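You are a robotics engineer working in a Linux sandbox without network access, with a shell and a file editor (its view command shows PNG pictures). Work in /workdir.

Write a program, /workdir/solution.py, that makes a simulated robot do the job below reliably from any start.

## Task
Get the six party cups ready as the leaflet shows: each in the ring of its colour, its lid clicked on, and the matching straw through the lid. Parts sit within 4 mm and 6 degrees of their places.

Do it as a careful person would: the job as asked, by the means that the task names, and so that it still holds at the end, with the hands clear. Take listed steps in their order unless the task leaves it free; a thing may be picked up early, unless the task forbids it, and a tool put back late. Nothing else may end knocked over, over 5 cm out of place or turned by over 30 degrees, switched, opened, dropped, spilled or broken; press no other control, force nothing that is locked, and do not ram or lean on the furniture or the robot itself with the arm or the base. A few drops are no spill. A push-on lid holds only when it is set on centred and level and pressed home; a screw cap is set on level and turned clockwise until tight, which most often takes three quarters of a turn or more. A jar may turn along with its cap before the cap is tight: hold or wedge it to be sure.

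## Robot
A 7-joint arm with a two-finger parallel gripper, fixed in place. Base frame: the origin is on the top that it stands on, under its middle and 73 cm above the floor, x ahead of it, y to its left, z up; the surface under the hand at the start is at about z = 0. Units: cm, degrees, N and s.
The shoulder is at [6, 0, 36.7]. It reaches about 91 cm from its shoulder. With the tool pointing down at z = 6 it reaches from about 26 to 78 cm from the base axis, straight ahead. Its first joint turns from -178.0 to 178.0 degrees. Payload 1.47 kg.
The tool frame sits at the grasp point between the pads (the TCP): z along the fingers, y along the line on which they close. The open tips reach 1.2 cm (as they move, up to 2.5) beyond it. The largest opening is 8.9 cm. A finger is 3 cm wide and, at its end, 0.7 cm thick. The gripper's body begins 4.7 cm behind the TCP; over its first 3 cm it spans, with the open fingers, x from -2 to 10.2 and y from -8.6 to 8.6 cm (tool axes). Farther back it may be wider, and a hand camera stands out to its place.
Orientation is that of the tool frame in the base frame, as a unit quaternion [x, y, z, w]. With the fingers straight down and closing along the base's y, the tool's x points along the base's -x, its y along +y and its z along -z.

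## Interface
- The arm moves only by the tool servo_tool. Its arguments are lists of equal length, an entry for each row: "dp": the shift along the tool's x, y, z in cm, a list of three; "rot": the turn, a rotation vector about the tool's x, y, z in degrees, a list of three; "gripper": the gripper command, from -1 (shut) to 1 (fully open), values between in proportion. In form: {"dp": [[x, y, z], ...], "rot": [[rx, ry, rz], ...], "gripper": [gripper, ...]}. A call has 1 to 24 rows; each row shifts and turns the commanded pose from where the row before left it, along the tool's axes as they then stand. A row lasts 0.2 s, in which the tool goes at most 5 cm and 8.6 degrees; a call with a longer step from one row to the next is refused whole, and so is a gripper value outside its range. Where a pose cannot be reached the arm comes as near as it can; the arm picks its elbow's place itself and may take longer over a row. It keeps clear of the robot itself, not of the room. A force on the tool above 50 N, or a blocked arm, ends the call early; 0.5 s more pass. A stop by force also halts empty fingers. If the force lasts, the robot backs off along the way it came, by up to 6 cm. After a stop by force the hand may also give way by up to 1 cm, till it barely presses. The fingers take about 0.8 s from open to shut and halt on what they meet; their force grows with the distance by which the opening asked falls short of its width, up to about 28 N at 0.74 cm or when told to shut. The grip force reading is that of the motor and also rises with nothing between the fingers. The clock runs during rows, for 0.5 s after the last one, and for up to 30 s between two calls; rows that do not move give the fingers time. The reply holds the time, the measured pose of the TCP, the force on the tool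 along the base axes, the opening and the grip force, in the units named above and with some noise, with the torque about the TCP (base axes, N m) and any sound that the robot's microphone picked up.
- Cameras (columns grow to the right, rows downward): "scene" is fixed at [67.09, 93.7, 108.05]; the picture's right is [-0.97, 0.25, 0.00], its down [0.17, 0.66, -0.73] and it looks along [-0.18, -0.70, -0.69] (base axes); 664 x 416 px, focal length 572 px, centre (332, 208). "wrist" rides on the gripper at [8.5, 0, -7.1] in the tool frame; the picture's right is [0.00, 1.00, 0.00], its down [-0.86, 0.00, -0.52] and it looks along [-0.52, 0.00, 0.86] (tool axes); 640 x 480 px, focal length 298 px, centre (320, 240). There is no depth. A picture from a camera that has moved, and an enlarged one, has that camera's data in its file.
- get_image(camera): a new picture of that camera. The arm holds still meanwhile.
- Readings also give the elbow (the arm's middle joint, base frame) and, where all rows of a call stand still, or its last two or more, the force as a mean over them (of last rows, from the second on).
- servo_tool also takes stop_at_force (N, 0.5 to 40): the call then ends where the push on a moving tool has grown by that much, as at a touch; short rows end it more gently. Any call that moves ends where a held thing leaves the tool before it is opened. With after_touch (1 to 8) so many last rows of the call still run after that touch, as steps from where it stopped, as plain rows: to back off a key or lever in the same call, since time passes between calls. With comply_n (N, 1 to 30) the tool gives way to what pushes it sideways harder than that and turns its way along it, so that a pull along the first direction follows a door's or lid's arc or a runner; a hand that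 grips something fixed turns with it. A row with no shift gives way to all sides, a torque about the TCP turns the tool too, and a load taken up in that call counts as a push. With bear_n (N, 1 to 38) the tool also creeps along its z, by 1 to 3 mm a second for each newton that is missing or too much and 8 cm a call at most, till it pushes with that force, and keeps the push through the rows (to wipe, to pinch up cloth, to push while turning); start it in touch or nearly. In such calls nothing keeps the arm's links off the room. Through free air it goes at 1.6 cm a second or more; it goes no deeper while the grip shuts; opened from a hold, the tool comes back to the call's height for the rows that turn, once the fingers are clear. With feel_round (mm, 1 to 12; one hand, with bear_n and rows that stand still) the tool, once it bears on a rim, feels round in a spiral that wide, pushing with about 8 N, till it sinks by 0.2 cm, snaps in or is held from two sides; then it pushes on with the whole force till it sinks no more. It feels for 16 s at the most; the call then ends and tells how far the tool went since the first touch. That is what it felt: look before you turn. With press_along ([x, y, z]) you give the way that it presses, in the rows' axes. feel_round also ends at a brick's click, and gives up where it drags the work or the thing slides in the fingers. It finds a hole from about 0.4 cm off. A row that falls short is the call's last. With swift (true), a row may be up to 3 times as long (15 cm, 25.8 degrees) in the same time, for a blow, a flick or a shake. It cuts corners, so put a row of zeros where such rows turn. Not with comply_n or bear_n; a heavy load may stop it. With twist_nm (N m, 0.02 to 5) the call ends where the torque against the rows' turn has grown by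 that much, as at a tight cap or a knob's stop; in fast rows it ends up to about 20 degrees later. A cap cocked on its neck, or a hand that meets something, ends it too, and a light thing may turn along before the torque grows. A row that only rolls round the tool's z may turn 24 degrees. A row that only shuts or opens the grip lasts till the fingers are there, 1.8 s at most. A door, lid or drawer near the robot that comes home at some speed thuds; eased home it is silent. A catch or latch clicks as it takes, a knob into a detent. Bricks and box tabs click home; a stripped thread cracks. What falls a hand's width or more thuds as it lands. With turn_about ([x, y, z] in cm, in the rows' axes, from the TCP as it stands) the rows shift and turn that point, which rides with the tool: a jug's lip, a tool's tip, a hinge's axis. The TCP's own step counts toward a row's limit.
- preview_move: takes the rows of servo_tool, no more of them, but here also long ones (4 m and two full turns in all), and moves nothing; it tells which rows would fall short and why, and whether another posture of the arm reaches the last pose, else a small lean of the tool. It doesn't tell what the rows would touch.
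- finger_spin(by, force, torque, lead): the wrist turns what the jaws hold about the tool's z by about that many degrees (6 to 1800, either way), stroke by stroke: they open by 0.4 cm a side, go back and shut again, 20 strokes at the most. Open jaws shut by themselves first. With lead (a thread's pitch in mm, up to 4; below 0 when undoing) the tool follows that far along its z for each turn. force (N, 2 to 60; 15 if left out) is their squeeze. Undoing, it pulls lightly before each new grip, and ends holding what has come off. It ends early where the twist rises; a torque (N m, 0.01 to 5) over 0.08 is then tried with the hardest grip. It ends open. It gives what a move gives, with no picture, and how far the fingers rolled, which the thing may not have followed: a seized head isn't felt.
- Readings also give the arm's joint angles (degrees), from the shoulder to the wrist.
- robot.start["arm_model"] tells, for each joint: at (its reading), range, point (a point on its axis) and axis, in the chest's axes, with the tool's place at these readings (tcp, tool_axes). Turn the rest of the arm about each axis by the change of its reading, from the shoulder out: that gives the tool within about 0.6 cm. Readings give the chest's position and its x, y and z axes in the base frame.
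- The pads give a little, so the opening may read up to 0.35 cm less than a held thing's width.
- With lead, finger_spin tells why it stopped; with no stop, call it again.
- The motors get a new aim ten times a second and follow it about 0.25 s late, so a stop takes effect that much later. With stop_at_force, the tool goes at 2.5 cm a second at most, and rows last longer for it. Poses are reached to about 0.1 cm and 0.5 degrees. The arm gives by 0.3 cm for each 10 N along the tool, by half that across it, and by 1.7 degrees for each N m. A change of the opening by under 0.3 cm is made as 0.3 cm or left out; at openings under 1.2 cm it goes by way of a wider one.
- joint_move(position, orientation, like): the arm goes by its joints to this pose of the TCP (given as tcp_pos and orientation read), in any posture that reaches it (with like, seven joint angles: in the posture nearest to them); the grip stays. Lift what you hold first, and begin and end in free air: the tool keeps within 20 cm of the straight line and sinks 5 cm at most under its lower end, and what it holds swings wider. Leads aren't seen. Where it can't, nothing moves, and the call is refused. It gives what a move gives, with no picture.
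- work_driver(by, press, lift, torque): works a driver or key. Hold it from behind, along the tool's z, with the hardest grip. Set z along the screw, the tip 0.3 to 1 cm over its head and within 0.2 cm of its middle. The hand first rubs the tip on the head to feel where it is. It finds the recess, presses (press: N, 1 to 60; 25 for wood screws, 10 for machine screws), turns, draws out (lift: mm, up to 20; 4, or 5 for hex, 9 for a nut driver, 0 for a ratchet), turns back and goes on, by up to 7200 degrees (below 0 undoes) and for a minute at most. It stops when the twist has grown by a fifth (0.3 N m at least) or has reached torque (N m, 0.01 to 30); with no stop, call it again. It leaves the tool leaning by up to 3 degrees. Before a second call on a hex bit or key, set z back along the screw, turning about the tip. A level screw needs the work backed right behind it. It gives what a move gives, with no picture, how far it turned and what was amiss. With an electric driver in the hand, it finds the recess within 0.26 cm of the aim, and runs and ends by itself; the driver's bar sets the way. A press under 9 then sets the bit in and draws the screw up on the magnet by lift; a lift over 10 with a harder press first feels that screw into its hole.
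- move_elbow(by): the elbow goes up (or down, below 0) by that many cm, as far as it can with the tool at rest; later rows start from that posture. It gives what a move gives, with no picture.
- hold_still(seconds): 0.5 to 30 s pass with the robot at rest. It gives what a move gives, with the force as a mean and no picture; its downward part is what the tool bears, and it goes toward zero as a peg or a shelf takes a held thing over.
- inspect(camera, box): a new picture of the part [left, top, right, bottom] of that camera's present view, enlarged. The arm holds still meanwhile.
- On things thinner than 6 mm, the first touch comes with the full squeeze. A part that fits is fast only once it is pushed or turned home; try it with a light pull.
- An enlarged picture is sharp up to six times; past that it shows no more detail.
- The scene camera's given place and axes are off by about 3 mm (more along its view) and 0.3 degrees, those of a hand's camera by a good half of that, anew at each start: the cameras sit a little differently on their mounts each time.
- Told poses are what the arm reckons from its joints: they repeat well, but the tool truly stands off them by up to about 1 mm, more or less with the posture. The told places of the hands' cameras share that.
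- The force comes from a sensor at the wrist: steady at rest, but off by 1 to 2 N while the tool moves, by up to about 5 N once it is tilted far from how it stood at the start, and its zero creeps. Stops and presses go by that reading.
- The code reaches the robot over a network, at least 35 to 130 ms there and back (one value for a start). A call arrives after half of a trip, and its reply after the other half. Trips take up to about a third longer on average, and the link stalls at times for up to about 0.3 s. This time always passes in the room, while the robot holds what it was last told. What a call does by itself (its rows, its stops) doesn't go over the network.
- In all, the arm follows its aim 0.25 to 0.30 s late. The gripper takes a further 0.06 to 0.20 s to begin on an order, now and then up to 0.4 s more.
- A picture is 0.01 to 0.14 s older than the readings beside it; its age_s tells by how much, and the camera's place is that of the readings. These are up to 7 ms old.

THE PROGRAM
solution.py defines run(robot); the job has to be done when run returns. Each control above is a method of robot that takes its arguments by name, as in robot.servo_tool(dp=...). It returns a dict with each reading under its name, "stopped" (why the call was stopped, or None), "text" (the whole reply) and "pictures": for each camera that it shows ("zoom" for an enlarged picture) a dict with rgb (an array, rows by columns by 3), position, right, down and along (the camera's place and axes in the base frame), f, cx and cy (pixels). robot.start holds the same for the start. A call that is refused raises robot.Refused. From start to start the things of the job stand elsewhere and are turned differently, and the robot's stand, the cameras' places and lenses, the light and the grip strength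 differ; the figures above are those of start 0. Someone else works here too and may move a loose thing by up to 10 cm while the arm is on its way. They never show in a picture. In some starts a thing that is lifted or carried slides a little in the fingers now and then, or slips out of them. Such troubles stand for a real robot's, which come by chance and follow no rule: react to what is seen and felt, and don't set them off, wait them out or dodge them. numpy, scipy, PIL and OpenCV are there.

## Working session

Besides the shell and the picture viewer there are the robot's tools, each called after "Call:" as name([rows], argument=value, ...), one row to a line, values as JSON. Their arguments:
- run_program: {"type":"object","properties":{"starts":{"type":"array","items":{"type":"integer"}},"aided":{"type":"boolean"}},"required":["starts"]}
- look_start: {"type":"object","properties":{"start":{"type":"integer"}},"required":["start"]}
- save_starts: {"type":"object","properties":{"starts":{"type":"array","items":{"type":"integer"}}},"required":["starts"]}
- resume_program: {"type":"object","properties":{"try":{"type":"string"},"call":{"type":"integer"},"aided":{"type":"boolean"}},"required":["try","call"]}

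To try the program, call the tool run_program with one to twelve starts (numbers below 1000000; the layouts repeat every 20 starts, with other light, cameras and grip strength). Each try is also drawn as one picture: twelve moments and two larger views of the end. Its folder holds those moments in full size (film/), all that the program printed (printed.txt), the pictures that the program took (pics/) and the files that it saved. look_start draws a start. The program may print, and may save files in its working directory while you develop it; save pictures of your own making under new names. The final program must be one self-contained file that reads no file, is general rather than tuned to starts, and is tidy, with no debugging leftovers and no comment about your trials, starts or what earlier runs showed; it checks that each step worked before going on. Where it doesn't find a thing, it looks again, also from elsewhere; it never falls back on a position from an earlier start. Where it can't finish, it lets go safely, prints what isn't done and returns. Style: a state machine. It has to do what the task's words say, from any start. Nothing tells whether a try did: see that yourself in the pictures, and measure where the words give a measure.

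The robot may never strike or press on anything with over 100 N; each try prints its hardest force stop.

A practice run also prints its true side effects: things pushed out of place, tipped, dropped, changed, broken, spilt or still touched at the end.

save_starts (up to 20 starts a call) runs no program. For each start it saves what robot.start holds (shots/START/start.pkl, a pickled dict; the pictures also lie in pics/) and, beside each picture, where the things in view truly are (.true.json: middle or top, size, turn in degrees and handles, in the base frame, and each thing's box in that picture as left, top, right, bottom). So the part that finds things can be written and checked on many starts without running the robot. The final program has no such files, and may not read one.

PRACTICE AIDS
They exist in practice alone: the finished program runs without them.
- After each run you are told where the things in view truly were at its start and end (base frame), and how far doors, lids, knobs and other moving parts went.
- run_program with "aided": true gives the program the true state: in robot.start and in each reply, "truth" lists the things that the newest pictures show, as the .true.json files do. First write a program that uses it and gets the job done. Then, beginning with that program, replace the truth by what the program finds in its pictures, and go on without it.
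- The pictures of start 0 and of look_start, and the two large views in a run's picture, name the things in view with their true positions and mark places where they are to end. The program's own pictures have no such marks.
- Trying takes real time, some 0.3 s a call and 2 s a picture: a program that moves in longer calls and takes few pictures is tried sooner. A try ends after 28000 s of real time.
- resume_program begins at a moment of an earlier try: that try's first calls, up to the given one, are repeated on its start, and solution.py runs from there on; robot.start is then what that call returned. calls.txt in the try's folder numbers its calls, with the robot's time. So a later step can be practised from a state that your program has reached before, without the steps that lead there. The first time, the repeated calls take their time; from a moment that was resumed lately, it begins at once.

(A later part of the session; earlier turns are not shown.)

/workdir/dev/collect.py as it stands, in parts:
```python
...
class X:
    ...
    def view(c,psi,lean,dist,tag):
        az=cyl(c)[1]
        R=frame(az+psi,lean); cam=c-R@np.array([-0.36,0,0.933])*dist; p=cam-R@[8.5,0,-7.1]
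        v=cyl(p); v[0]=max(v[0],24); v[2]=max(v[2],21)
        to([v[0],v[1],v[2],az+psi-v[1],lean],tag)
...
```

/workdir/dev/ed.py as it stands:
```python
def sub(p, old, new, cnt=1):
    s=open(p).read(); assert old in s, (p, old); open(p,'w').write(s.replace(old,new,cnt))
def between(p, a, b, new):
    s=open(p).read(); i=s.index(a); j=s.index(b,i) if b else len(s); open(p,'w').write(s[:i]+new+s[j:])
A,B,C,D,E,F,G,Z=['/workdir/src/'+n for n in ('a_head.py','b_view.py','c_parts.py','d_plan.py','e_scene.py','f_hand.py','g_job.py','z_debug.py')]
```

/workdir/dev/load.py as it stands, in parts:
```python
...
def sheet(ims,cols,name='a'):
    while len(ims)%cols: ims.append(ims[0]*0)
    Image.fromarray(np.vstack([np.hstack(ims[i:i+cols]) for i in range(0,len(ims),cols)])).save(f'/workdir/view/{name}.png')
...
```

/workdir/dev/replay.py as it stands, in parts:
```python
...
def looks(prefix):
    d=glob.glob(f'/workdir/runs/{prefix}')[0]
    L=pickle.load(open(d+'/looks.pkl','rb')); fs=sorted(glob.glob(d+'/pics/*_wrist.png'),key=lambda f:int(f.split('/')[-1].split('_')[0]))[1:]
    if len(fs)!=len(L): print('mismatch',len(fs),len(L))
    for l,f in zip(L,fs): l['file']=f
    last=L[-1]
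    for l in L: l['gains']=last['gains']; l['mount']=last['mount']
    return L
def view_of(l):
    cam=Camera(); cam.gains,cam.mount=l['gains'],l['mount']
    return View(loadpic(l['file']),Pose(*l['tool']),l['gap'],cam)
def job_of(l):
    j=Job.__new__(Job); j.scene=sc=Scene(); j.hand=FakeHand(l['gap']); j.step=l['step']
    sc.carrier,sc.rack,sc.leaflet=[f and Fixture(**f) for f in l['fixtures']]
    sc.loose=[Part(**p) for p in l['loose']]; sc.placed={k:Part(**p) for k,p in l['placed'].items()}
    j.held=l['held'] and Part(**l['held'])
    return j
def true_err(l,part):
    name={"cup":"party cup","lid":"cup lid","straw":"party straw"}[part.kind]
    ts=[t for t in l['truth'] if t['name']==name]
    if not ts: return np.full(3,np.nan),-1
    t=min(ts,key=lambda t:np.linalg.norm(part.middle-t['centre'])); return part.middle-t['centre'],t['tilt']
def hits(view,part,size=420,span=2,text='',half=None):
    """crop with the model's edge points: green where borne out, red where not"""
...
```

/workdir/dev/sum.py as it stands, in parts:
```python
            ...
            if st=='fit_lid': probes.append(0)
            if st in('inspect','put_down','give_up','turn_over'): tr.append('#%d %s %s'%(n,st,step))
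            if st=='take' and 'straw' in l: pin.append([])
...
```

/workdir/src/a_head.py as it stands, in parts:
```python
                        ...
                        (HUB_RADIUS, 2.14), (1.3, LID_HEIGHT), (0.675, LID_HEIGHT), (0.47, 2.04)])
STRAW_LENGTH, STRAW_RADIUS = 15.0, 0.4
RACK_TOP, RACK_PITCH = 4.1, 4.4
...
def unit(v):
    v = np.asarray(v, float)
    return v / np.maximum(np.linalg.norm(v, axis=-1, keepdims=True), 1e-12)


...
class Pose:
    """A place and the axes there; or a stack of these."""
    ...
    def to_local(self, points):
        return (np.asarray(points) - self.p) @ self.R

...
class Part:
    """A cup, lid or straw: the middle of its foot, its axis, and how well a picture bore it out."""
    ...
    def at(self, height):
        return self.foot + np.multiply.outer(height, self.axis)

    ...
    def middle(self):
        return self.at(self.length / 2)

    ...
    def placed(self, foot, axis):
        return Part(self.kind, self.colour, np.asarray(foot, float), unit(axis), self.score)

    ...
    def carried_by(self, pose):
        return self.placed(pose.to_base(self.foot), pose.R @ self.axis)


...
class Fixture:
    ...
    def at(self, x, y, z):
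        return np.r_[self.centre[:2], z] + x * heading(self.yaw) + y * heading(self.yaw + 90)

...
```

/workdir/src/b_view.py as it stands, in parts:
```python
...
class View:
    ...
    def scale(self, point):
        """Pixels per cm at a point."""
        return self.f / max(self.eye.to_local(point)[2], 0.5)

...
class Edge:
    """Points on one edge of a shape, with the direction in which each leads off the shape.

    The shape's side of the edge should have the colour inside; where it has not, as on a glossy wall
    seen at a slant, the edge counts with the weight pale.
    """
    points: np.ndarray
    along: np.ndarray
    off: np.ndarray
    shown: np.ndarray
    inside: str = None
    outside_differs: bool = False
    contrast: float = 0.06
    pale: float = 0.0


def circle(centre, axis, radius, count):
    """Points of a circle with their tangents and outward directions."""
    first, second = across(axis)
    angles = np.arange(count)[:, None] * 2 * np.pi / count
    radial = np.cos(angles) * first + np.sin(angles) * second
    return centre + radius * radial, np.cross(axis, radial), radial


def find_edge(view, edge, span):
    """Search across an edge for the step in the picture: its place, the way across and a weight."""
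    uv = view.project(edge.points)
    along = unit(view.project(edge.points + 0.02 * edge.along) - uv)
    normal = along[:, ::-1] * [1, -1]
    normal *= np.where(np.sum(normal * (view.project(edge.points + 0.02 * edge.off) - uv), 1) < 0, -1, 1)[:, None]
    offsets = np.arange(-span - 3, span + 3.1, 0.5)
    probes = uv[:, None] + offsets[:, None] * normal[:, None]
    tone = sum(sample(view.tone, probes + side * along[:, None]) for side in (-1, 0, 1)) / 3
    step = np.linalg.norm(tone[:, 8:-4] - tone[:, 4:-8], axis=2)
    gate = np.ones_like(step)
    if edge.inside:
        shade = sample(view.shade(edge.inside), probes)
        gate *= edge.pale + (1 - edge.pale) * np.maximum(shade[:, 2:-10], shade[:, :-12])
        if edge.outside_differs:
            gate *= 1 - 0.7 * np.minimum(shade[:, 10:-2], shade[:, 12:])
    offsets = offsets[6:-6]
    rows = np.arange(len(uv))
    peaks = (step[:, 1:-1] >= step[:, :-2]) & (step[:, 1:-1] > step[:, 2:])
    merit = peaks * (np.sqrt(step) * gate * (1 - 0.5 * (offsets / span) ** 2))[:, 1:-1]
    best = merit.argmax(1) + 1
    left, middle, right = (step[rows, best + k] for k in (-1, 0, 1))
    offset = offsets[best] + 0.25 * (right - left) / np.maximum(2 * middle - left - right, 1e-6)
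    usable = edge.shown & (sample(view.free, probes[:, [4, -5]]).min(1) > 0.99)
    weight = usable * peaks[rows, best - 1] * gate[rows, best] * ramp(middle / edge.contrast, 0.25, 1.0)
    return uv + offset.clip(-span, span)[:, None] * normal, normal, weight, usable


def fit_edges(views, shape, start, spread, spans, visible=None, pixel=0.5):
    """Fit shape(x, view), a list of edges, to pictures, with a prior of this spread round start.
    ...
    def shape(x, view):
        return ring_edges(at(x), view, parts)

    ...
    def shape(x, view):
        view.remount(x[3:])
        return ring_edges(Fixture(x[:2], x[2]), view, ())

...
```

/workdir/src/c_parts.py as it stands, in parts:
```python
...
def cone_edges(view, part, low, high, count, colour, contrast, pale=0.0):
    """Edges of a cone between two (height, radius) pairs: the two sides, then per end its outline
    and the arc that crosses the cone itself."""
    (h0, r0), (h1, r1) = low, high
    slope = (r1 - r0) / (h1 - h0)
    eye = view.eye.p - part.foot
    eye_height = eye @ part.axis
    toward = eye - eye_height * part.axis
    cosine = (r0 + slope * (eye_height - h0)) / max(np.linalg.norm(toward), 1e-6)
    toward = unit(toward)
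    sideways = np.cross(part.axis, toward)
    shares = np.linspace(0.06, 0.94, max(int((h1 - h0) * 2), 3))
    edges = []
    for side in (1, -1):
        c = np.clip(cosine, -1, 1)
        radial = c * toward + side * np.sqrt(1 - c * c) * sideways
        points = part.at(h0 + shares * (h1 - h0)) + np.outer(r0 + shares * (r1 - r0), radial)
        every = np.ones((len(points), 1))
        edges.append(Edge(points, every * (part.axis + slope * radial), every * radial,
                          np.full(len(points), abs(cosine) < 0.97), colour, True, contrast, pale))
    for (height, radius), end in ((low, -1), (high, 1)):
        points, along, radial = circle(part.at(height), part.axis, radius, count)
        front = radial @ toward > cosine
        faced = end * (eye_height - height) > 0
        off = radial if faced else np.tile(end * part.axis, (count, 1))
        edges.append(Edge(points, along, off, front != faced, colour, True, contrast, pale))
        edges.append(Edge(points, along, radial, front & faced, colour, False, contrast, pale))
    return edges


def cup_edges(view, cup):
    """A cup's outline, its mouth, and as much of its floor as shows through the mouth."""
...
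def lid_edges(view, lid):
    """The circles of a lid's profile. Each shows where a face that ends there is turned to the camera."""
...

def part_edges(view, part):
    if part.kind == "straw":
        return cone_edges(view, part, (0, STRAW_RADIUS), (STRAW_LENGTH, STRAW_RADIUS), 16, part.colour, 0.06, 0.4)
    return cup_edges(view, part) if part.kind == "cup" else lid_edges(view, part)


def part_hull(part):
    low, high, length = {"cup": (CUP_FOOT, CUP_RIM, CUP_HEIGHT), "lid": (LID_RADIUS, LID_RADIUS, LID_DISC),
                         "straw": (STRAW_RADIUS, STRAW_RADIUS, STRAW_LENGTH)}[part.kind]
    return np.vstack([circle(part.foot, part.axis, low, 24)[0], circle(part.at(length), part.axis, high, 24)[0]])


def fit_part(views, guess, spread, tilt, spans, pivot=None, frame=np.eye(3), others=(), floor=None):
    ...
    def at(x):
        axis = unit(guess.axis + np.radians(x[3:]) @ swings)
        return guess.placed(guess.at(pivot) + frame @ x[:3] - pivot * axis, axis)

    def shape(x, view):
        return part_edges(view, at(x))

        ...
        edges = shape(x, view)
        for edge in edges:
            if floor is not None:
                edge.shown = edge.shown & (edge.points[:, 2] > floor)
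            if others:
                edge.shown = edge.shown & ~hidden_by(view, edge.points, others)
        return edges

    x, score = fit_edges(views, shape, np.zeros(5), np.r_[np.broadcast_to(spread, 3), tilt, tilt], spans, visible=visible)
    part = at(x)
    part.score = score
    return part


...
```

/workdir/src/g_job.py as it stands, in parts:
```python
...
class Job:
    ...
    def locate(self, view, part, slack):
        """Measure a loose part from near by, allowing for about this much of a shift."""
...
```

```bash
cd /workdir; python3 dev/sum.py 020 8 | cut -c1-420; n=$(grep -n "== approach ('straw', 'yellow')" runs/020_start7/trace.txt | head -1 | cut -d: -f1); sed -n "$n,+75p" runs/020_start7/trace.txt | cut -c1-175 | sed 's/ q\[.*\]//'
```

```text
020_start2 rel 22 catch 000000 snap 20 pinch 8:1.5 3:0.6 5:0.8 1:1.2 3:0.6 3:1.3 4:1.0 13:0.8 1:0.7 2:0.8 2:0.6 1:0.9 2:1.1 2:0.6 3:0.7 1:0.9 5:0.7 cpu 675 | Not done: yellow cup, yellow lid, yellow straw, orange straw, red straw, purple straw, blue straw.
      #417 inspect yellow straw
      #463 search yellow cup: the yellow cup is not to be seen
      #500 search yellow cup: the yellow cup is not to be seen
      #537 search yellow cup: the yellow cup is not to be seen
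      #581 search yellow cup: the yellow cup is not to be seen
      #618 search yellow cup: the yellow cup is not to be seen
      #656 search yellow cup: the yellow cup is not to be seen
            found yellow cup [ 22.98 -24.06   9.46] tilt 125.0 s0.35 [-0.46 -0.68 -0.57] err [-0.45  0.14  0.12] true tilt 18
020_start7 rel 21 catch 000000 snap 21 pinch 2:0.7 2:1.2 20:0.0 20:0.0 20:0.0 20:0.1 20:0.0 20:0.0 20:0.0 20:0.0 20:0.1 20:0.1 20:0.1 20:0.0 20:0.1 20:0.2 1:0.8 2:0.7 2:0.6 3:0.7 1:0.7 3:1.1 6:2.1 8:1.0 1:0.7 cpu 523 | Not done: orange straw, red straw, purple straw, green straw.
      #432 inspect orange straw
            found orange straw [47.48 14.15  0.6 ] tilt 91.1 s0.92 [ 0.92 -0.39 -0.02] err [-0.01  0.02  0.05] true tilt 90
      #504 take orange straw: the fingers missed the orange straw
      #555 take orange straw: the fingers missed the orange straw
      #606 take orange straw: the fingers missed the orange straw
      #658 take orange straw: the fingers missed the orange straw
      #712 take orange straw: the fingers missed the orange straw
      #766 take orange straw: the fingers missed the orange straw
== approach ('straw', 'yellow') cpu 60
   #374 servo n15 t550 p[ 40.43 -20.51  22.26] F[-0.3 -0.3  0. ] g2.65/0.0 
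   #375 picture
   locate yellow straw [ 40.44 -20.46   0.6 ] tilt 0.2 s0.57 err [0.13 0.12 0.  ] true tilt 0 True
   grasp lean 0 grounded False cost 0.60
== take ('straw', 'yellow') cpu 61
   #376 servo n4 t552 p[ 40.4  -20.49  19.24] F[-0.2 -0.4  0.3] g2.65/0.0 
   #377 servo n11 t555 p[ 40.39 -20.44  14.79] F[-0.2 -0.4  0.2] g2.65/0.0 
   #378 picture
   locate yellow straw [ 40.41 -20.42   0.6 ] tilt 0.5 s0.57 err [0.12 0.11 0.  ] true tilt 0 True
   #379 servo n2 t556 p[ 40.49 -20.57  14.81] F[-0.4 -0.4  0. ] g2.65/0.1 
   #380 servo n1 t557 p[ 40.48 -20.57  14.8 ] F[-0.4 -0.3  0.1] g1.45/0.1 
   #381 servo n1 t558 p[ 40.48 -20.57  14.8 ] F[-0.4 -0.3  0. ] g0.88/0.1 
   #382 servo n1 t559 p[ 40.48 -20.57  14.79] F[-0.4 -0.3  0. ] g1.35/0.1 
   #383 servo n1 t560 p[ 40.48 -20.57  14.79] F[-0.4 -0.3  0.1] g0.75/0.7 
   #384 servo n6 t562 p[ 40.47 -20.62  22.29] F[-0.3 -0.3 -0.1] g0.75/0.6 
== carry ('straw', 'yellow') cpu 61
   #386 servo n14 t566 p[49.65  0.76 33.81] F[-0.3 -0.6  0. ] g0.75/1.1 
   #387 picture
   check_hold yellow straw [-0.2   0.08 14.23] tilt 179.6 s0.84 axis [  0.15  -0.41 -57.3 ] err [0.07 0.01 0.02] true tilt 1 True
   check_carrier [42.29  1.2 ] -28.9 s0.68 True
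   check_placed lid [51.38  0.81 10.  ] tilt 0.5 s0.81 err [ 7.19 -4.09  0.02] true tilt 0 True
== line_up ('straw', 'yellow') cpu 62
   #388 servo n2 t568 p[51.58  0.79 33.8 ] F[-0.3 -0.3  0.1] g0.75/0.5 
   #389 servo n5 t570 p[51.51  0.85 27.85] F[-0.1 -0.4  0.1] g0.75/0.5 
   #390 picture
   check_hold yellow straw [-0.66  0.13 15.  ] tilt 178.7 s0.89 axis [  0.81  -1.01 -57.29] err [-0.39  0.09 -0.8 ] true tilt 0 True
   check_placed lid [51.34  0.83 10.  ] tilt 0.5 s0.71 err [ 7.15 -4.07  0.02] true tilt 0 True
   #391 servo n2 t572 p[51.87  0.64 27.56] F[-0.3 -0.4  0.2] g0.75/0.0 
   #392 servo n2 t573 p[51.86  0.64 27.56] F[-0.3 -0.4  0.2] g0.75/0.1 
   #393 servo n2 t574 p[51.9   0.73 27.69] F[-0.2 -0.4  0. ] g0.75/0.4 
   #394 servo n2 t575 p[51.74  0.65 27.56] F[-0.3 -0.3  0.1] g0.75/0.4 
== thread_straw ('straw', 'yellow') cpu 63
   #395 servo n10 t578 p[51.85  0.68 26.18] F[-0.1 -0.4  0.7] g0.75/0.2 
   #396 picture
   check_hold yellow straw [-1.4   0.16 15.  ] tilt 176.3 s0.91 axis [  3.56  -1.15 -57.18] err [-0.74  0.02 -1.12] true tilt 1 True
   #397 servo n20 t581 p[51.79  0.66 22.52] F[-0.1 -0.6  0.1] g0.75/0.3 stopped in row 10: the force on the tool changed by as much as was asked
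== release ('straw', 'yellow') cpu 64
   #398 servo n1 t583 p[51.81  0.66 22.62] F[-0.2 -0.5  0.1] g2.55/0.0 
   #399 servo n5 t585 p[51.82  0.64 30.07] F[-0.2 -0.5  0.1] g2.55/0.2 
   #400 picture
   check_placed yellow straw [51.42  0.79  2.72] tilt 0.7 s0.64 err [-0.24  0.04  0.12] true tilt 1 True
== choose ('straw', 'yellow') cpu 64
== approach ('straw', 'orange') cpu 64
   #402 servo n18 t590 p[ 24.73 -36.27  22.16] F[ 0.  -0.4  0.2] g2.55/0.1 
   #403 picture
   locate orange straw [ 24.69 -36.37   0.6 ] tilt 0.2 s0.47 err [-0.04 -0.26  0.  ] true tilt 0 True
   grasp lean 0 grounded False cost 0.59
== take ('straw', 'orange') cpu 64
   #404 servo n4 t591 p[ 24.58 -36.36  19.29] F[-0.1 -0.6  0.2] g2.55/0.2 
   #405 servo n11 t594 p[ 24.58 -36.32  14.76] F[-0.4 -0.5  0.2] g2.55/0.0 
   #406 picture
   locate orange straw [ 24.53 -36.72   0.6 ] tilt 0.3 s0.48 err [-0.21 -0.62 -0.  ] true tilt 0 True
   #407 servo n2 t596 p[ 24.42 -36.75  14.78] F[-0.4 -0.3  0. ] g2.55/0.0 
   #408 servo n1 t597 p[ 24.42 -36.74  14.77] F[-0.3 -0.3  0.1] g1.35/0.1 
   #409 servo n1 t598 p[ 24.42 -36.75  14.77] F[-0.3 -0.2  0.2] g0.75/0.5 
   #410 servo n1 t599 p[ 24.42 -36.75  14.77] F[-0.3 -0.3  0.1] g1.35/0.1 
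   #411 servo n1 t600 p[ 24.42 -36.75  14.77] F[-0.3 -0.3  0.2] g0.75/1.2 
   #412 servo n6 t602 p[ 24.45 -36.7   22.26] F[-0.2 -0.7 -0.1] g0.75/0.4 
== carry ('straw', 'orange') cpu 65
   #414 servo n13 t605 p[ 37.82 -23.38  33.79] F[-0.3 -0.7  0.1] g0.75/0.5 
   #415 move_ n0 t607 p[ 37.78 -23.42  33.78] F[-0.2 -0.5  0. ] g0.75/0.7 
   #417 servo n12 t610 p[42.28  4.62 33.64] F[-0.2 -0.6  0. ] g0.75/0.3 
   #418 picture
   check_hold orange straw [-2.47  0.12 14.18] tilt 169.1 s0.87 axis [ 10.8   -0.57 -56.27] err [-0.39 -0.03 -0.13] true tilt 1 False
   check_carrier [42.22  1.26] -29.0 s0.65 True
   check_placed lid [44.14  4.92 10.03] tilt 1.5 s0.85 err [-0.03  0.03  0.05] true tilt 0 True
== carry ('straw', 'orange') cpu 66
   #420 servo n4 t613 p[41.02  4.47 34.01] F[-0.1 -0.3  0.2] g0.75/0.3 
   #421 picture
   check_hold orange straw [-3.53  0.09 13.95] tilt 164.1 s0.80 axis [ 15.69  -0.29 -55.11] err [-0.78 -0.14 -0.15] true tilt 11 True
   check_carrier [42.24  1.26] -29.1 s0.61 True
   check_placed lid [44.19  4.91 10.04] tilt 2.4 s0.89 err [0.03 0.03 0.06] true tilt 0 True
== line_up ('straw', 'orange') cpu 67
   #422 servo n4 t615 p[43.83  4.9  34.01] F[-0.3 -0.4 -0.1] g0.75/0.6 
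   #423 servo n5 t617 p[43.86  4.83 28.  ] F[-0.3 -0.5 -0.1] g0.75/0.7 
```

```bash
cd /workdir/dev && cat > t15.py <<'E'
from replay import *
L=looks('020_start7'); ims=[]
for l in L:
    if l['n'] in (403,406,387,390,418,396):
        v=view_of(l); im=np.uint8(np.clip(v.rgb,0,1)**0.75*255).copy()
        im[v.free<0.5]=im[v.free<0.5]*0.8+np.array([0,0,50])
        im=cv2.resize(im[130:430,250:390],None,fx=2.2,fy=2.2,interpolation=cv2.INTER_CUBIC)
        cv2.putText(im,str(l['n']),(3,12),0,0.5,(255,255,0),1); ims.append(im)
sheet(ims,6)
E
python3 t15.py
```

```text
(no output)
```

View /workdir/view/a.png

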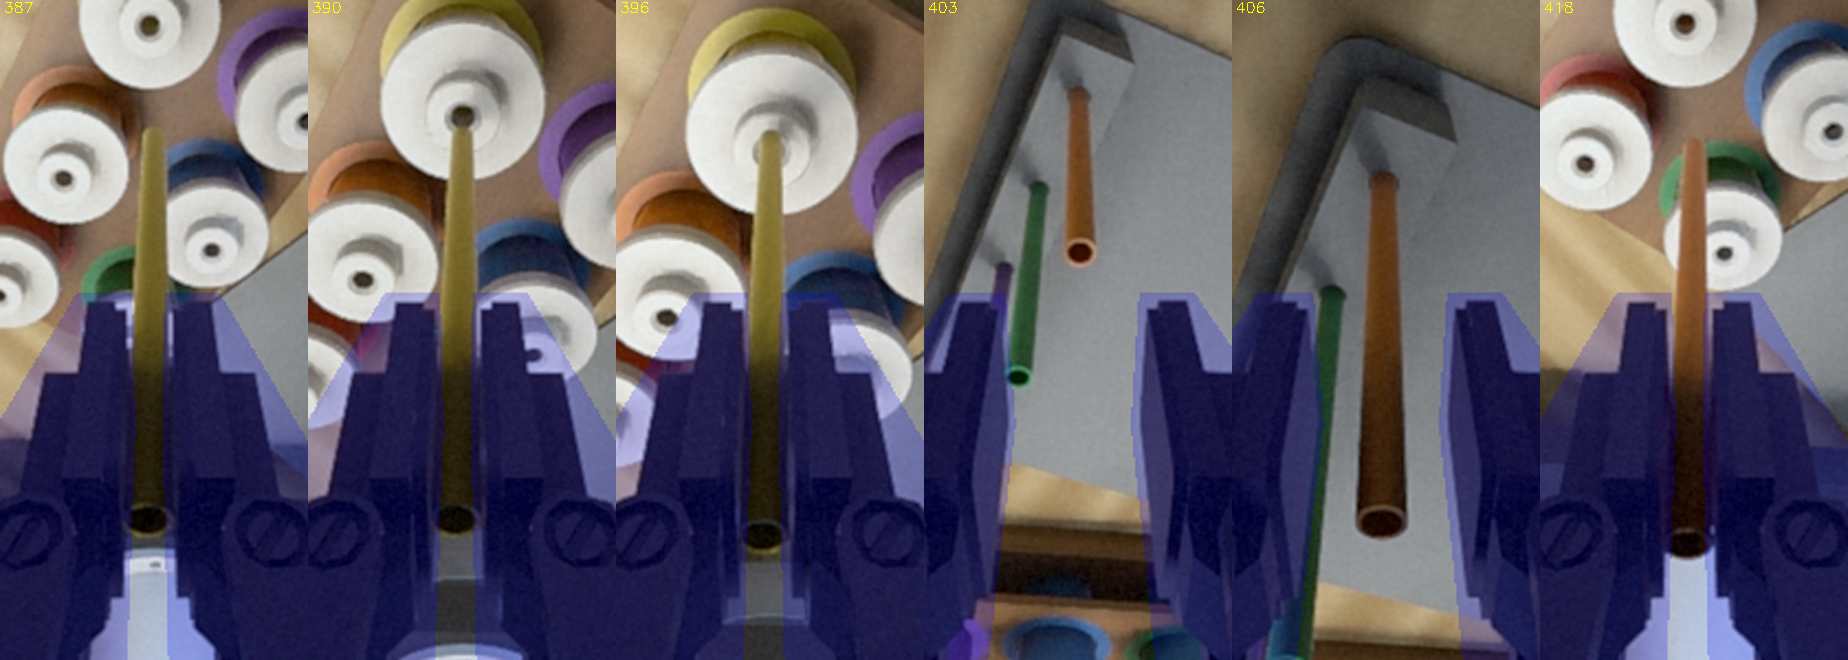

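```bash
cd /workdir/dev && cat > t16.py <<'E'
from replay import *
for run in ('020_start7','020_start2'):
    last=None; out=''
    for l in looks(run):
        if l['held'] and l['held']['kind']=='straw':
            tool=Pose(*l['tool']); h=Part(**l['held']); w=h.carried_by(tool)
            ts=[t for t in l['truth'] if t['name']=='party straw']
            t=min(ts,key=lambda t:np.linalg.norm(w.middle-t['centre'])) if ts else None
            key=h.colour
            if key!=last: out+='\n%s %s nominal %s:'%(run,key,h.middle.round(1)); last=key
            if t and out.count('#',out.rfind('\n'))<7: out+=' #%d %s %s'%(l['n'],l['state'][:2],str(tool.to_local(np.array(t['centre'])).round(1)).replace(' ',',').replace(',,',',').replace('[,','['))
        elif l['state']=='take': last=None
    print(out)
E
python3 t16.py | cut -c1-260; grep -n "left the tool" ../runs/020_*/trace.txt | cut -c1-150
```

```text
020_start7 yellow nominal [-0.   0.   6.7]: #387 ca [-0.2,0.,,6.7] #390 li [-0.2,0.1,6.7] #396 th [-0.2,0.,,6.4]
020_start7 orange nominal [-0.  -0.   6.7]: #418 ca [-0.7,0.1,6.7] #421 ca [-0.7,0.,,6.7] #424 li [-0.7,-0.,,6.7] #428 th [-0.6,0.,,6.7]
020_start7 red nominal [-0.   0.   6.8]: #1235 ca [0.2,-0.,,6.7] #1238 ca [0.1,0.,6.8] #1241 li [0.2,-0.,,6.8] #1247 th [0.2,0.1,6.8]
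020_start7 red nominal [-3.8  0.   6.1]: #1293 ca [-3.7,-0.,,5.9] #1302 ca [-3.7,-0.,,5.9] #1305 li [-3.8,0.1,5.9] #1311 th [-3.7,0.1,5.9]
020_start7 purple nominal [ 0.  -0.   6.7]: #1332 ca [0.5,0.,6.6] #1335 li [0.5,-0.,,6.6] #1339 th [0.4,0.,6.7]
020_start7 blue nominal [-0.   0.   6.6]: #1360 ca [0.2,-0.,,6.7] #1363 in [0.3,-0.,,6.8] #1366 in [0.3,0.,6.7] #1372 in [0.3,-0.,,6.8] #1377 ca [0.3,-0.,,6.7] #1380 li [0.3,-0.,,6.7] #1386 th [0.2,0.,6.7]
020_start7 red nominal [-3.4 -0.   7. ]: #1422 ca [-4.7,2.,31.9] #1431 ca [-16.4,,0.5,18.2] #1434 li [-17.3,,0.3,12.8]
020_start7 red nominal [-3.5  0.   6.7]: #1529 ca [-4.5,-0.1,6.9] #1532 ca [-4.5,-0.,,6.9] #1535 li [-4.5,-0.1,7.,] #1539 th [-4.5,-0.1,6.9]
020_start7 green nominal [-0.   0.   6.6]: #2254 ca [-0.1,-0.,,6.7] #2258 ca [-0.1,0.,,6.7] #2261 li [-0.1,0.1,6.7] #2265 th [-0.2,0.,,6.7]
020_start7 green nominal [-4.9 -0.   3.1]: #2427 ca [-4.8,0.1,2.9] #2430 li [-4.7,-0.,,2.9] #2433 th [-4.9,-0.,,2.3] #2435 re [-4.8,-0.1,2.3] #2438 ca [-4.9,0.1,2.3] #2441 li [-4.9,-0.1,2.3] #2445 th [-4.9,-0.,,2.3]

020_start2 yellow nominal [ 0.  -0.   6.7]: #401 ca [0.3,-0.,,6.6] #405 ca [0.3,0.,6.6] #408 li [0.3,-0.,,6.6] #413 th [0.3,-0.1,6.6]
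020_start2 orange nominal [-2.   0.   6.3]: #1279 ca [-1.7,0.,,6.4] #1282 li [-1.7,0.1,6.5] #1288 th [-1.7,0.,,6.4] #1290 re [-1.7,0.,,6.4] #1294 ca [-1.8,0.,,6.4] #1297 li [-1.7,0.1,6.4] #1301 th [-1.7,0.1,6.4]
020_start2 orange nominal [4.3 0.  5.2]: #1406 ca [4.3,0.,5.1] #1409 li [4.3,0.1,5.1] #1414 th [3.4,0.1,4.6] #1416 re [3.4,0.1,4.5] #1419 ca [3.4,0.,4.5] #1422 li [3.3,0.,4.5] #1424 re [3.4,0.,4.6]
020_start2 orange nominal [-2.9 -0.   6.9]: #1493 ca [-3.1,0.1,6.7] #1496 li [-3.,,0.2,6.5] #1502 th [-1.3,0.2,4.5]
020_start2 red nominal [-0.  -0.   6.6]: #1651 ca [0.3,0.,6.6] #1654 ca [0.4,-0.,,6.6] #1659 ca [0.3,0.,6.6] #1664 ca [0.3,-0.,,6.6] #1667 li [0.4,0.1,6.6] #1672 th [0.3,0.,6.4] #1674 re [0.4,-0.,,6.4]
020_start2 purple nominal [-1.1 -0.   6.6]: #1925 ca [-0.7,0.,,6.8] #1928 li [-0.8,-0.1,6.7] #1934 th [-0.6,-0.,,6.4] #1936 re [-0.7,-0.,,6.4] #1939 ca [-0.7,-0.,,6.4] #1942 li [-0.7,-0.,,6.4] #1947 th [-0.5,0.,,5.8]
020_start2 purple nominal [-3.2 -0.   6.8]: #2210 ca [-3.1,0.2,6.8] #2220 ca [-3.2,0.1,6.8] #2223 li [-3.3,0.,,6.8] #2226 th [-3.2,-0.,,6.8]
020_start2 purple nominal [-2.1  0.   7.6]: #2372 ca [-2.,-0.,,7.6]
020_start2 purple nominal [1.1 0.  6.6]: #2402 ca [2.3,0.1,6.4] #2405 li [2.4,0.,6.4] #2410 th [2.3,-0.1,6.1]
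020_start2 blue nominal [-0.1 -0.   6.7]: #2435 ca [-0.1,0.,,6.7] #2439 ca [-0.1,-0.,,6.7] #2442 li [-0.1,0.1,6.7] #2446 th [-0.,,0.1,6.7]
020_start2 blue nominal [3.1 0.  7.2]: #2502 ca [2.9,0.,6.4] #2505 li [3.,-0.,,6.4] #2511 th [3.,0.,6.4] #2514 re [2.1,0.,5.4] #2517 ca [2.2,-0.,,5.4] #2520 li [2.2,0.,5.4] #2523 th [2.2,-0.,,5.5]
020_start2 blue nominal [-3.3 -0.   7.1]: #2574 ca [-27.8,16.9,19.7]
020_start2 blue nominal [-3.3 -0.   6.9]: #2613 ca [-3.5,-0.,,6.9] #2616 ca [-3.4,-0.,,7.,] #2619 li [-3.5,0.1,7.,] #2624 th [-3.8,-0.,,6.6]
020_start2 blue nominal [-3.3 -0.   6.7]: #2675 ca [-3.4,-0.,,6.8] #2678 ca [-3.3,-0.,,6.7] #2681 li [-3.3,-0.,,6.7] #2684 th [-3.8,-0.,,6.3]
020_start2 blue nominal [3. 0. 7.]: #2736 ca [2.8,-0.,,7.1] #2739 ca [2.8,0.,7.1] #2742 li [2.8,-0.,,7.2] #2748 th [2.8,-0.,,7.2]
020_start2 blue nominal [-2.1 -0.   7.8]: #2796 ca [-2.1,-0.,,7.8] #2805 ca [-2.1,0.1,7.8]
020_start2 green nominal [-1.6  0.   6.5]: #2837 ca [-1.,,0.,,6.7] #2840 li [-1.,,0.,,6.7] #2846 th [-1.1,0.1,6.7]
```

```bash
cd /workdir && sed -n '/#401 pic/,/#463 /p' runs/020_start2/trace.txt | grep -v "servo n1[0-9]" | cut -c1-185 | sed 's/ q\[.*\]//' | head -48; grep -n "check_placed.*cup\|check_placed lid" runs/020_start2/trace.txt | head -19 | cut -c1-140
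```

```text
   #401 picture
   check_hold yellow straw [-1.62 -0.05 13.99] tilt 172.3 s0.77 axis [  7.68   0.6  -56.78] err [-0.5   0.81  0.06] true tilt 0 False
   check_carrier [ 30.12 -23.68] 172.3 s0.80 True
   check_placed lid [ 21.4  -26.58  10.03] tilt 2.1 s0.83 err [-0.08  0.08  0.05] true tilt 0 True
== carry ('straw', 'yellow') cpu 59
   #403 servo n8 t578 p[ 21.52 -23.77  33.65] F[-0.1 -1.1  0.5] g0.68/2.1 
   #404 move_ n0 t579 p[ 21.53 -23.77  33.67] F[ 0.  -1.   0.5] g0.68/1.4 
   #405 picture
   check_hold yellow straw [-2.2  -0.   14.22] tilt 169.4 s0.80 axis [ 10.55   0.69 -56.32] err [-0.08  1.09 -0.37] true tilt 9 True
   check_carrier [ 30.14 -23.72] 172.2 s0.83 True
   check_placed lid [ 21.41 -26.61  10.04] tilt 3.1 s0.83 err [-0.06  0.04  0.06] true tilt 0 True
== line_up ('straw', 'yellow') cpu 60
   #406 servo n2 t581 p[ 21.53 -26.26  33.7 ] F[-0.2 -0.8  0.4] g0.68/1.5 
   #407 servo n5 t583 p[ 21.69 -26.22  28.01] F[ 0.1 -1.   0.4] g0.68/1.8 
   #408 picture
   check_hold yellow straw [-2.46  0.05 14.3 ] tilt 168.9 s0.87 axis [ 11.04  -0.53 -56.22] err [-0.01  1.28 -0.56] true tilt 11 True
   check_placed lid [ 21.44 -26.61  10.05] tilt 3.4 s0.76 err [-0.04  0.03  0.07] true tilt 0 True
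   #409 servo n2 t585 p[ 21.31 -26.34  27.06] F[ 0.1 -0.9  0.5] g0.68/1.6 
   #410 servo n2 t586 p[ 21.5  -26.42  27.15] F[-0.2 -0.8  0.6] g0.68/1.6 
   #411 servo n2 t587 p[ 21.44 -26.35  27.14] F[ 0.  -1.3  0.5] g0.68/1.2 
== thread_straw ('straw', 'yellow') cpu 61
   #413 picture
   check_hold yellow straw [-2.82  0.07 14.26] tilt 167.6 s0.91 axis [ 12.31  -0.55 -55.96] err [-0.09  1.45 -0.63] true tilt 11 True
== release ('straw', 'yellow') cpu 61
   #415 servo n1 t596 p[ 21.37 -26.43  17.04] F[-0.  -0.8  0.6] g2.57/0.0 
   #416 servo n5 t598 p[ 21.3  -26.37  24.59] F[-0.1 -0.7  0.2] g2.57/0.0 
   #417 picture
   check_placed yellow straw [ 21.49 -26.73   2.6 ] tilt 0.0 s0.00 err [ 4.49 10.47  9.7 ] true tilt 90 False
== inspect ('straw', 'yellow') cpu 61
   #420 move_ n0 t602 p[ 28.8  -24.65  28.92] F[-0.2 -0.7  0.4] g2.57/0.0 
   #421 picture
   #424 picture
   #427 picture
   check_carrier [ 30.16 -23.71] 172.2 s0.73 True
   check_placed yellow straw [ 21.51 -26.72   2.6 ] tilt 0.0 s0.00 err [ 4.51 10.48  9.7 ] true tilt 90 False
   check_placed lid [ 21.46 -26.6   10.05] tilt 3.4 s0.76 err [ 0.29  1.84 -0.23] true tilt 18 False
   check_placed yellow cup [ 21.48 -27.02   2.14] tilt 1.4 s0.85 err [ 0.    0.18 -0.51] true tilt 18 False
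   check_placed lid [ 29.64 -27.67  10.06] tilt 0.7 s0.79 err [ 8.44  0.84 -0.22] true tilt 18 True
   check_placed lid [ 37.61 -28.87  10.01] tilt 0.6 s0.76 err [-1.29 -8.36  0.03] true tilt 0 True
   check_placed lid [ 22.75 -18.32  10.04] tilt 1.4 s0.76 err [-0.03  0.05  0.06] true tilt 0 True
   check_placed lid [ 30.65 -19.35  10.06] tilt 0.2 s0.81 err [ 7.84 -0.95  0.08] true tilt 0 True
   check_placed lid [ 38.81 -20.51  10.03] tilt 0.9 s0.74 err [-0.08 -0.02  0.05] true tilt 0 True
== choose ('straw', 'yellow') cpu 64
== search ('cup', 'yellow') cpu 64
   #432 move_ n0 t623 p[ 17.21 -28.05  29.53] F[ 0.1 -0.7  0.2] g2.57/0.1 
   #433 picture
   #436 picture
   #439 picture
84:   check_placed yellow cup [ 21.62 -26.9    2.17] tilt 0.7 s0.74 err [-0.02  0.05 -0.08] true tilt 0 True
120:   check_placed orange cup [ 29.74 -27.81   2.19] tilt 0.1 s0.78 err [-0.07 -0.01 -0.06] true tilt 0 True
155:   check_placed red cup [ 37.91 -29.     2.17] tilt 1.0 s0.75 err [ 0.03  0.   -0.08] true tilt 0 True
189:   check_placed purple cup [ 22.74 -18.6    2.19] tilt 0.6 s0.52 err [ 0.04 -0.06 -0.06] true tilt 0 True
225:   check_placed blue cup [ 31.   -19.58   2.19] tilt 1.0 s0.61 err [ 0.05 -0.02 -0.06] true tilt 0 True
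258:   check_placed green cup [ 39.09 -20.74   2.19] tilt 0.9 s0.70 err [ 0.04  0.01 -0.06] true tilt 0 True
278:   check_placed yellow cup [ 21.5  -27.04   2.14] tilt 1.4 s0.85 err [-0.07 -0.04 -0.11] true tilt 0 True
304:   check_placed lid [ 21.46 -26.59  10.03] tilt 1.3 s0.73 err [-0.04  0.09  0.05] true tilt 0 True
324:   check_placed orange cup [ 29.81 -27.88   2.16] tilt 0.7 s0.80 err [-0.01 -0.03 -0.09] true tilt 0 True
347:   check_placed lid [ 29.62 -27.7   10.01] tilt 1.3 s0.73 err [ 8.14 -1.01  0.03] true tilt 0 True
367:   check_placed red cup [ 37.97 -29.14   2.15] tilt 1.6 s0.75 err [ 0.08 -0.08 -0.1 ] true tilt 0 True
394:   check_placed lid [ 37.6  -28.87   9.99] tilt 1.3 s0.78 err [16.12 -2.18  0.02] true tilt 0 True
415:   check_placed purple cup [ 22.81 -18.72   2.16] tilt 1.6 s0.65 err [-0.03 -0.12 -0.09] true tilt 0 True
440:   check_placed lid [ 22.73 -18.35  10.03] tilt 0.8 s0.83 err [-0.06  0.03  0.05] true tilt 0 True
461:   check_placed blue cup [ 31.05 -19.64   2.18] tilt 1.4 s0.48 err [ 0.07 -0.08 -0.07] true tilt 0 True
487:   check_placed lid [ 30.69 -19.35  10.  ] tilt 1.0 s0.74 err [ 7.91 -0.95  0.02] true tilt 0 True
509:   check_placed green cup [ 39.15 -20.81   2.16] tilt 1.6 s0.64 err [ 0.06 -0.02 -0.09] true tilt 0 True
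532:   check_placed lid [ 38.88 -20.47  10.  ] tilt 1.1 s0.74 err [0.   0.02 0.02] true tilt 0 True
567:   check_placed lid [ 21.4  -26.58  10.03] tilt 2.1 s0.83 err [-0.08  0.08  0.05] true tilt 0 True
```

```bash
cd /workdir && python3 - <<'E'
import sys; sys.path.insert(0,'/workdir/dev')
from ed import *
sub(A,"STRAW_LENGTH, STRAW_RADIUS = 15.0, 0.4","STRAW_LENGTH, STRAW_RADIUS, STRAW_BORE = 15.0, 0.4, 0.33")
sub(C,"shares = np.linspace(0.06, 0.94, max(int((h1 - h0) * 2), 3))","shares = np.linspace(0.06, 0.94, 17)")
between(C,"def part_edges","def part_hull",'''def straw_edges(view, straw, swell):
    """A straw's outline and its dark mouths. It may look wider than it is by swell."""
    edges = cone_edges(view, straw, (0, STRAW_RADIUS + swell), (STRAW_LENGTH, STRAW_RADIUS + swell), 8, straw.colour, 0.06, 0.4)[:2]
    ends = cone_edges(view, straw, (0, STRAW_RADIUS), (STRAW_LENGTH, STRAW_RADIUS), 32, straw.colour, 0.06, 0.25)
    for centre, out, outline in ((straw.foot, -straw.axis, ends[2]), (straw.top, straw.axis, ends[4])):
        sight = unit(view.eye.p - centre)
        points, along, radial = circle(centre, straw.axis, STRAW_BORE, 32)
        lengthwise = np.abs(radial @ unit(sight - (sight @ out) * out)) > 0.6
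        outline.shown &= lengthwise & (sight @ out < 0.3)
        edges += [outline, Edge(points, along, radial, lengthwise & (sight @ out >= 0.3), None, False, 0.05, rising=True)]
    return edges


def part_edges(view, part, swell=0.0):
    if part.kind == "straw":
        return straw_edges(view, part, swell)
    return cup_edges(view, part) if part.kind == "cup" else lid_edges(view, part)


''')
sub(C,"np.radians(x[3:]) @ swings","np.radians(x[3:5]) @ swings")
sub(C,"return part_edges(view, at(x))","return part_edges(view, at(x), *x[5:])")
sub(C,"""    x, score = fit_edges(views, shape, np.zeros(5), np.r_[np.broadcast_to(spread, 3), tilt, tilt], spans, visible=visible)
""","""    spreads = np.r_[np.broadcast_to(spread, 3), tilt, tilt, [0.1] * (guess.kind == "straw")]
    x, score = fit_edges(views, shape, 0 * spreads, spreads, spans, visible=visible)
""")
sub(B,"""    seen at a slant, the edge counts with the weight pale.
""","""    seen at a slant, the edge counts with the weight pale. A rising edge gets brighter off the shape.
""")
sub(B,"    pale: float = 0.0\n","    pale: float = 0.0\n    rising: bool = False\n")
sub(B,"""    gate = np.ones_like(step)
""","""    gate = np.ones_like(step)
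    if edge.rising:
        gate *= np.sum(tone[:, 8:-4] - tone[:, 4:-8], axis=2) > 0
""")
E
cd dev && cat > t17.py <<'E'
from replay import *
import sys
ims=[]
for run in ('020_start7','020_start2'):
    for l in looks(run):
        if l['step'] and l['step'][0]=='straw' and l['state'] in('approach','take'):
            ps=[Part(**p) for p in l['loose'] if p['kind']=='straw' and p['colour']==l['step'][1]]
            if not ps or ps[0].tilt>5 or ps[0].foot[2]>1: continue
            j=job_of(l); v=view_of(l); part=[p for p in j.scene.loose if p.name==ps[0].name][0]
            if l['state']=='take': part.foot,part.axis=prev.foot,prev.axis
            try: j.locate(v,part,1.0 if l['state']=='approach' else 0.4)
            except Trouble as e: print(e)
            e,t=true_err(l,part); prev=part
            print(run,l['n'],l['state'],part.colour,'s%.2f tilt %.1f'%(part.score,part.tilt),'err tool',e@v.tool.R,t)
            ims.append(hits(v,part.placed(part.foot,part.axis),300,half=v.scale(part.top)*5))
sheet(ims[:12],6)
E
python3 t17.py
```

```text
020_start7 375 approach yellow s0.95 tilt 0.2 err tool [0.08 0.03 0.  ] 0
020_start7 378 take yellow s0.91 tilt 0.4 err tool [ 0.1   0.04 -0.  ] 0
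020_start7 403 approach orange s0.79 tilt 0.2 err tool [0.1  0.01 0.  ] 0
020_start7 406 take orange s0.93 tilt 0.1 err tool [ 0.03  0.03 -0.  ] 0
020_start7 1224 approach red s0.74 tilt 0.4 err tool [-0.16 -0.03  0.01] 0
020_start7 1227 take red s0.91 tilt 0.5 err tool [-0.07 -0.01  0.01] 0
020_start7 1318 approach purple s0.79 tilt 0.2 err tool [-0.07 -0.04 -0.  ] 0
020_start7 1321 take purple s0.97 tilt 0.1 err tool [-0.01 -0.04  0.  ] 0
020_start7 1346 approach blue s0.76 tilt 0.4 err tool [-0.16  0.02  0.  ] 0
020_start7 1349 take blue s1.00 tilt 0.6 err tool [-0.05  0.04  0.01] 0
020_start7 2233 approach green s0.77 tilt 0.1 err tool [0.11 0.03 0.  ] 0
020_start7 2236 take green s1.00 tilt 0.1 err tool [0.04 0.01 0.  ] 0
020_start2 377 approach yellow s0.79 tilt 0.2 err tool [-0.15 -0.03  0.  ] 0
020_start2 380 take yellow s0.82 tilt 0.2 err tool [-0.12 -0.02  0.  ] 0
020_start2 1262 approach orange s0.75 tilt 0.0 err tool [-0.03 -0.01 -0.01] 0
020_start2 1265 take orange s0.97 tilt 0.1 err tool [-0.07  0.   -0.02] 0
the orange straw is not where it was
020_start2 1342 approach orange s0.86 tilt 0.0 err tool [-4.5  -1.19  0.  ] 0
the orange straw is not where it was
020_start2 1516 approach orange s0.41 tilt 0.0 err tool [-4.24  1.75 -0.39] 0
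020_start2 1637 approach red s0.78 tilt 0.1 err tool [-0.17 -0.01  0.  ] 0
020_start2 1640 take red s0.99 tilt 0.1 err tool [-0.13  0.01  0.01] 0
020_start2 1907 approach purple s0.78 tilt 0.2 err tool [-0.14  0.   -0.02] 0
020_start2 1911 take purple s0.98 tilt 0.3 err tool [-0.13  0.01 -0.02] 0
020_start2 2385 approach purple s0.44 tilt 0.6 err tool [ 0.05  0.43 -0.01] 4
020_start2 2388 approach purple s0.76 tilt 1.6 err tool [ 0.25  0.01 -0.03] 4
020_start2 2391 approach purple s0.61 tilt 2.5 err tool [-0.82 -0.08  0.14] 4
020_start2 2394 take purple s0.44 tilt 2.8 err tool [-0.71  0.08  0.14] 4
020_start2 2423 approach blue s0.78 tilt 0.1 err tool [-0.07  0.01  0.  ] 0
020_start2 2426 take blue s0.79 tilt 0.1 err tool [-0.16  0.02 -0.  ] 0
the blue straw is not where it was
020_start2 2697 approach blue s0.61 tilt 0.0 err tool [-4.34  0.66 -0.75] 0
020_start2 2816 approach green s0.83 tilt 0.3 err tool [-0.13  0.03 -0.03] 0
020_start2 2819 take green s1.00 tilt 0.3 err tool [-0.15  0.02 -0.03] 0
```

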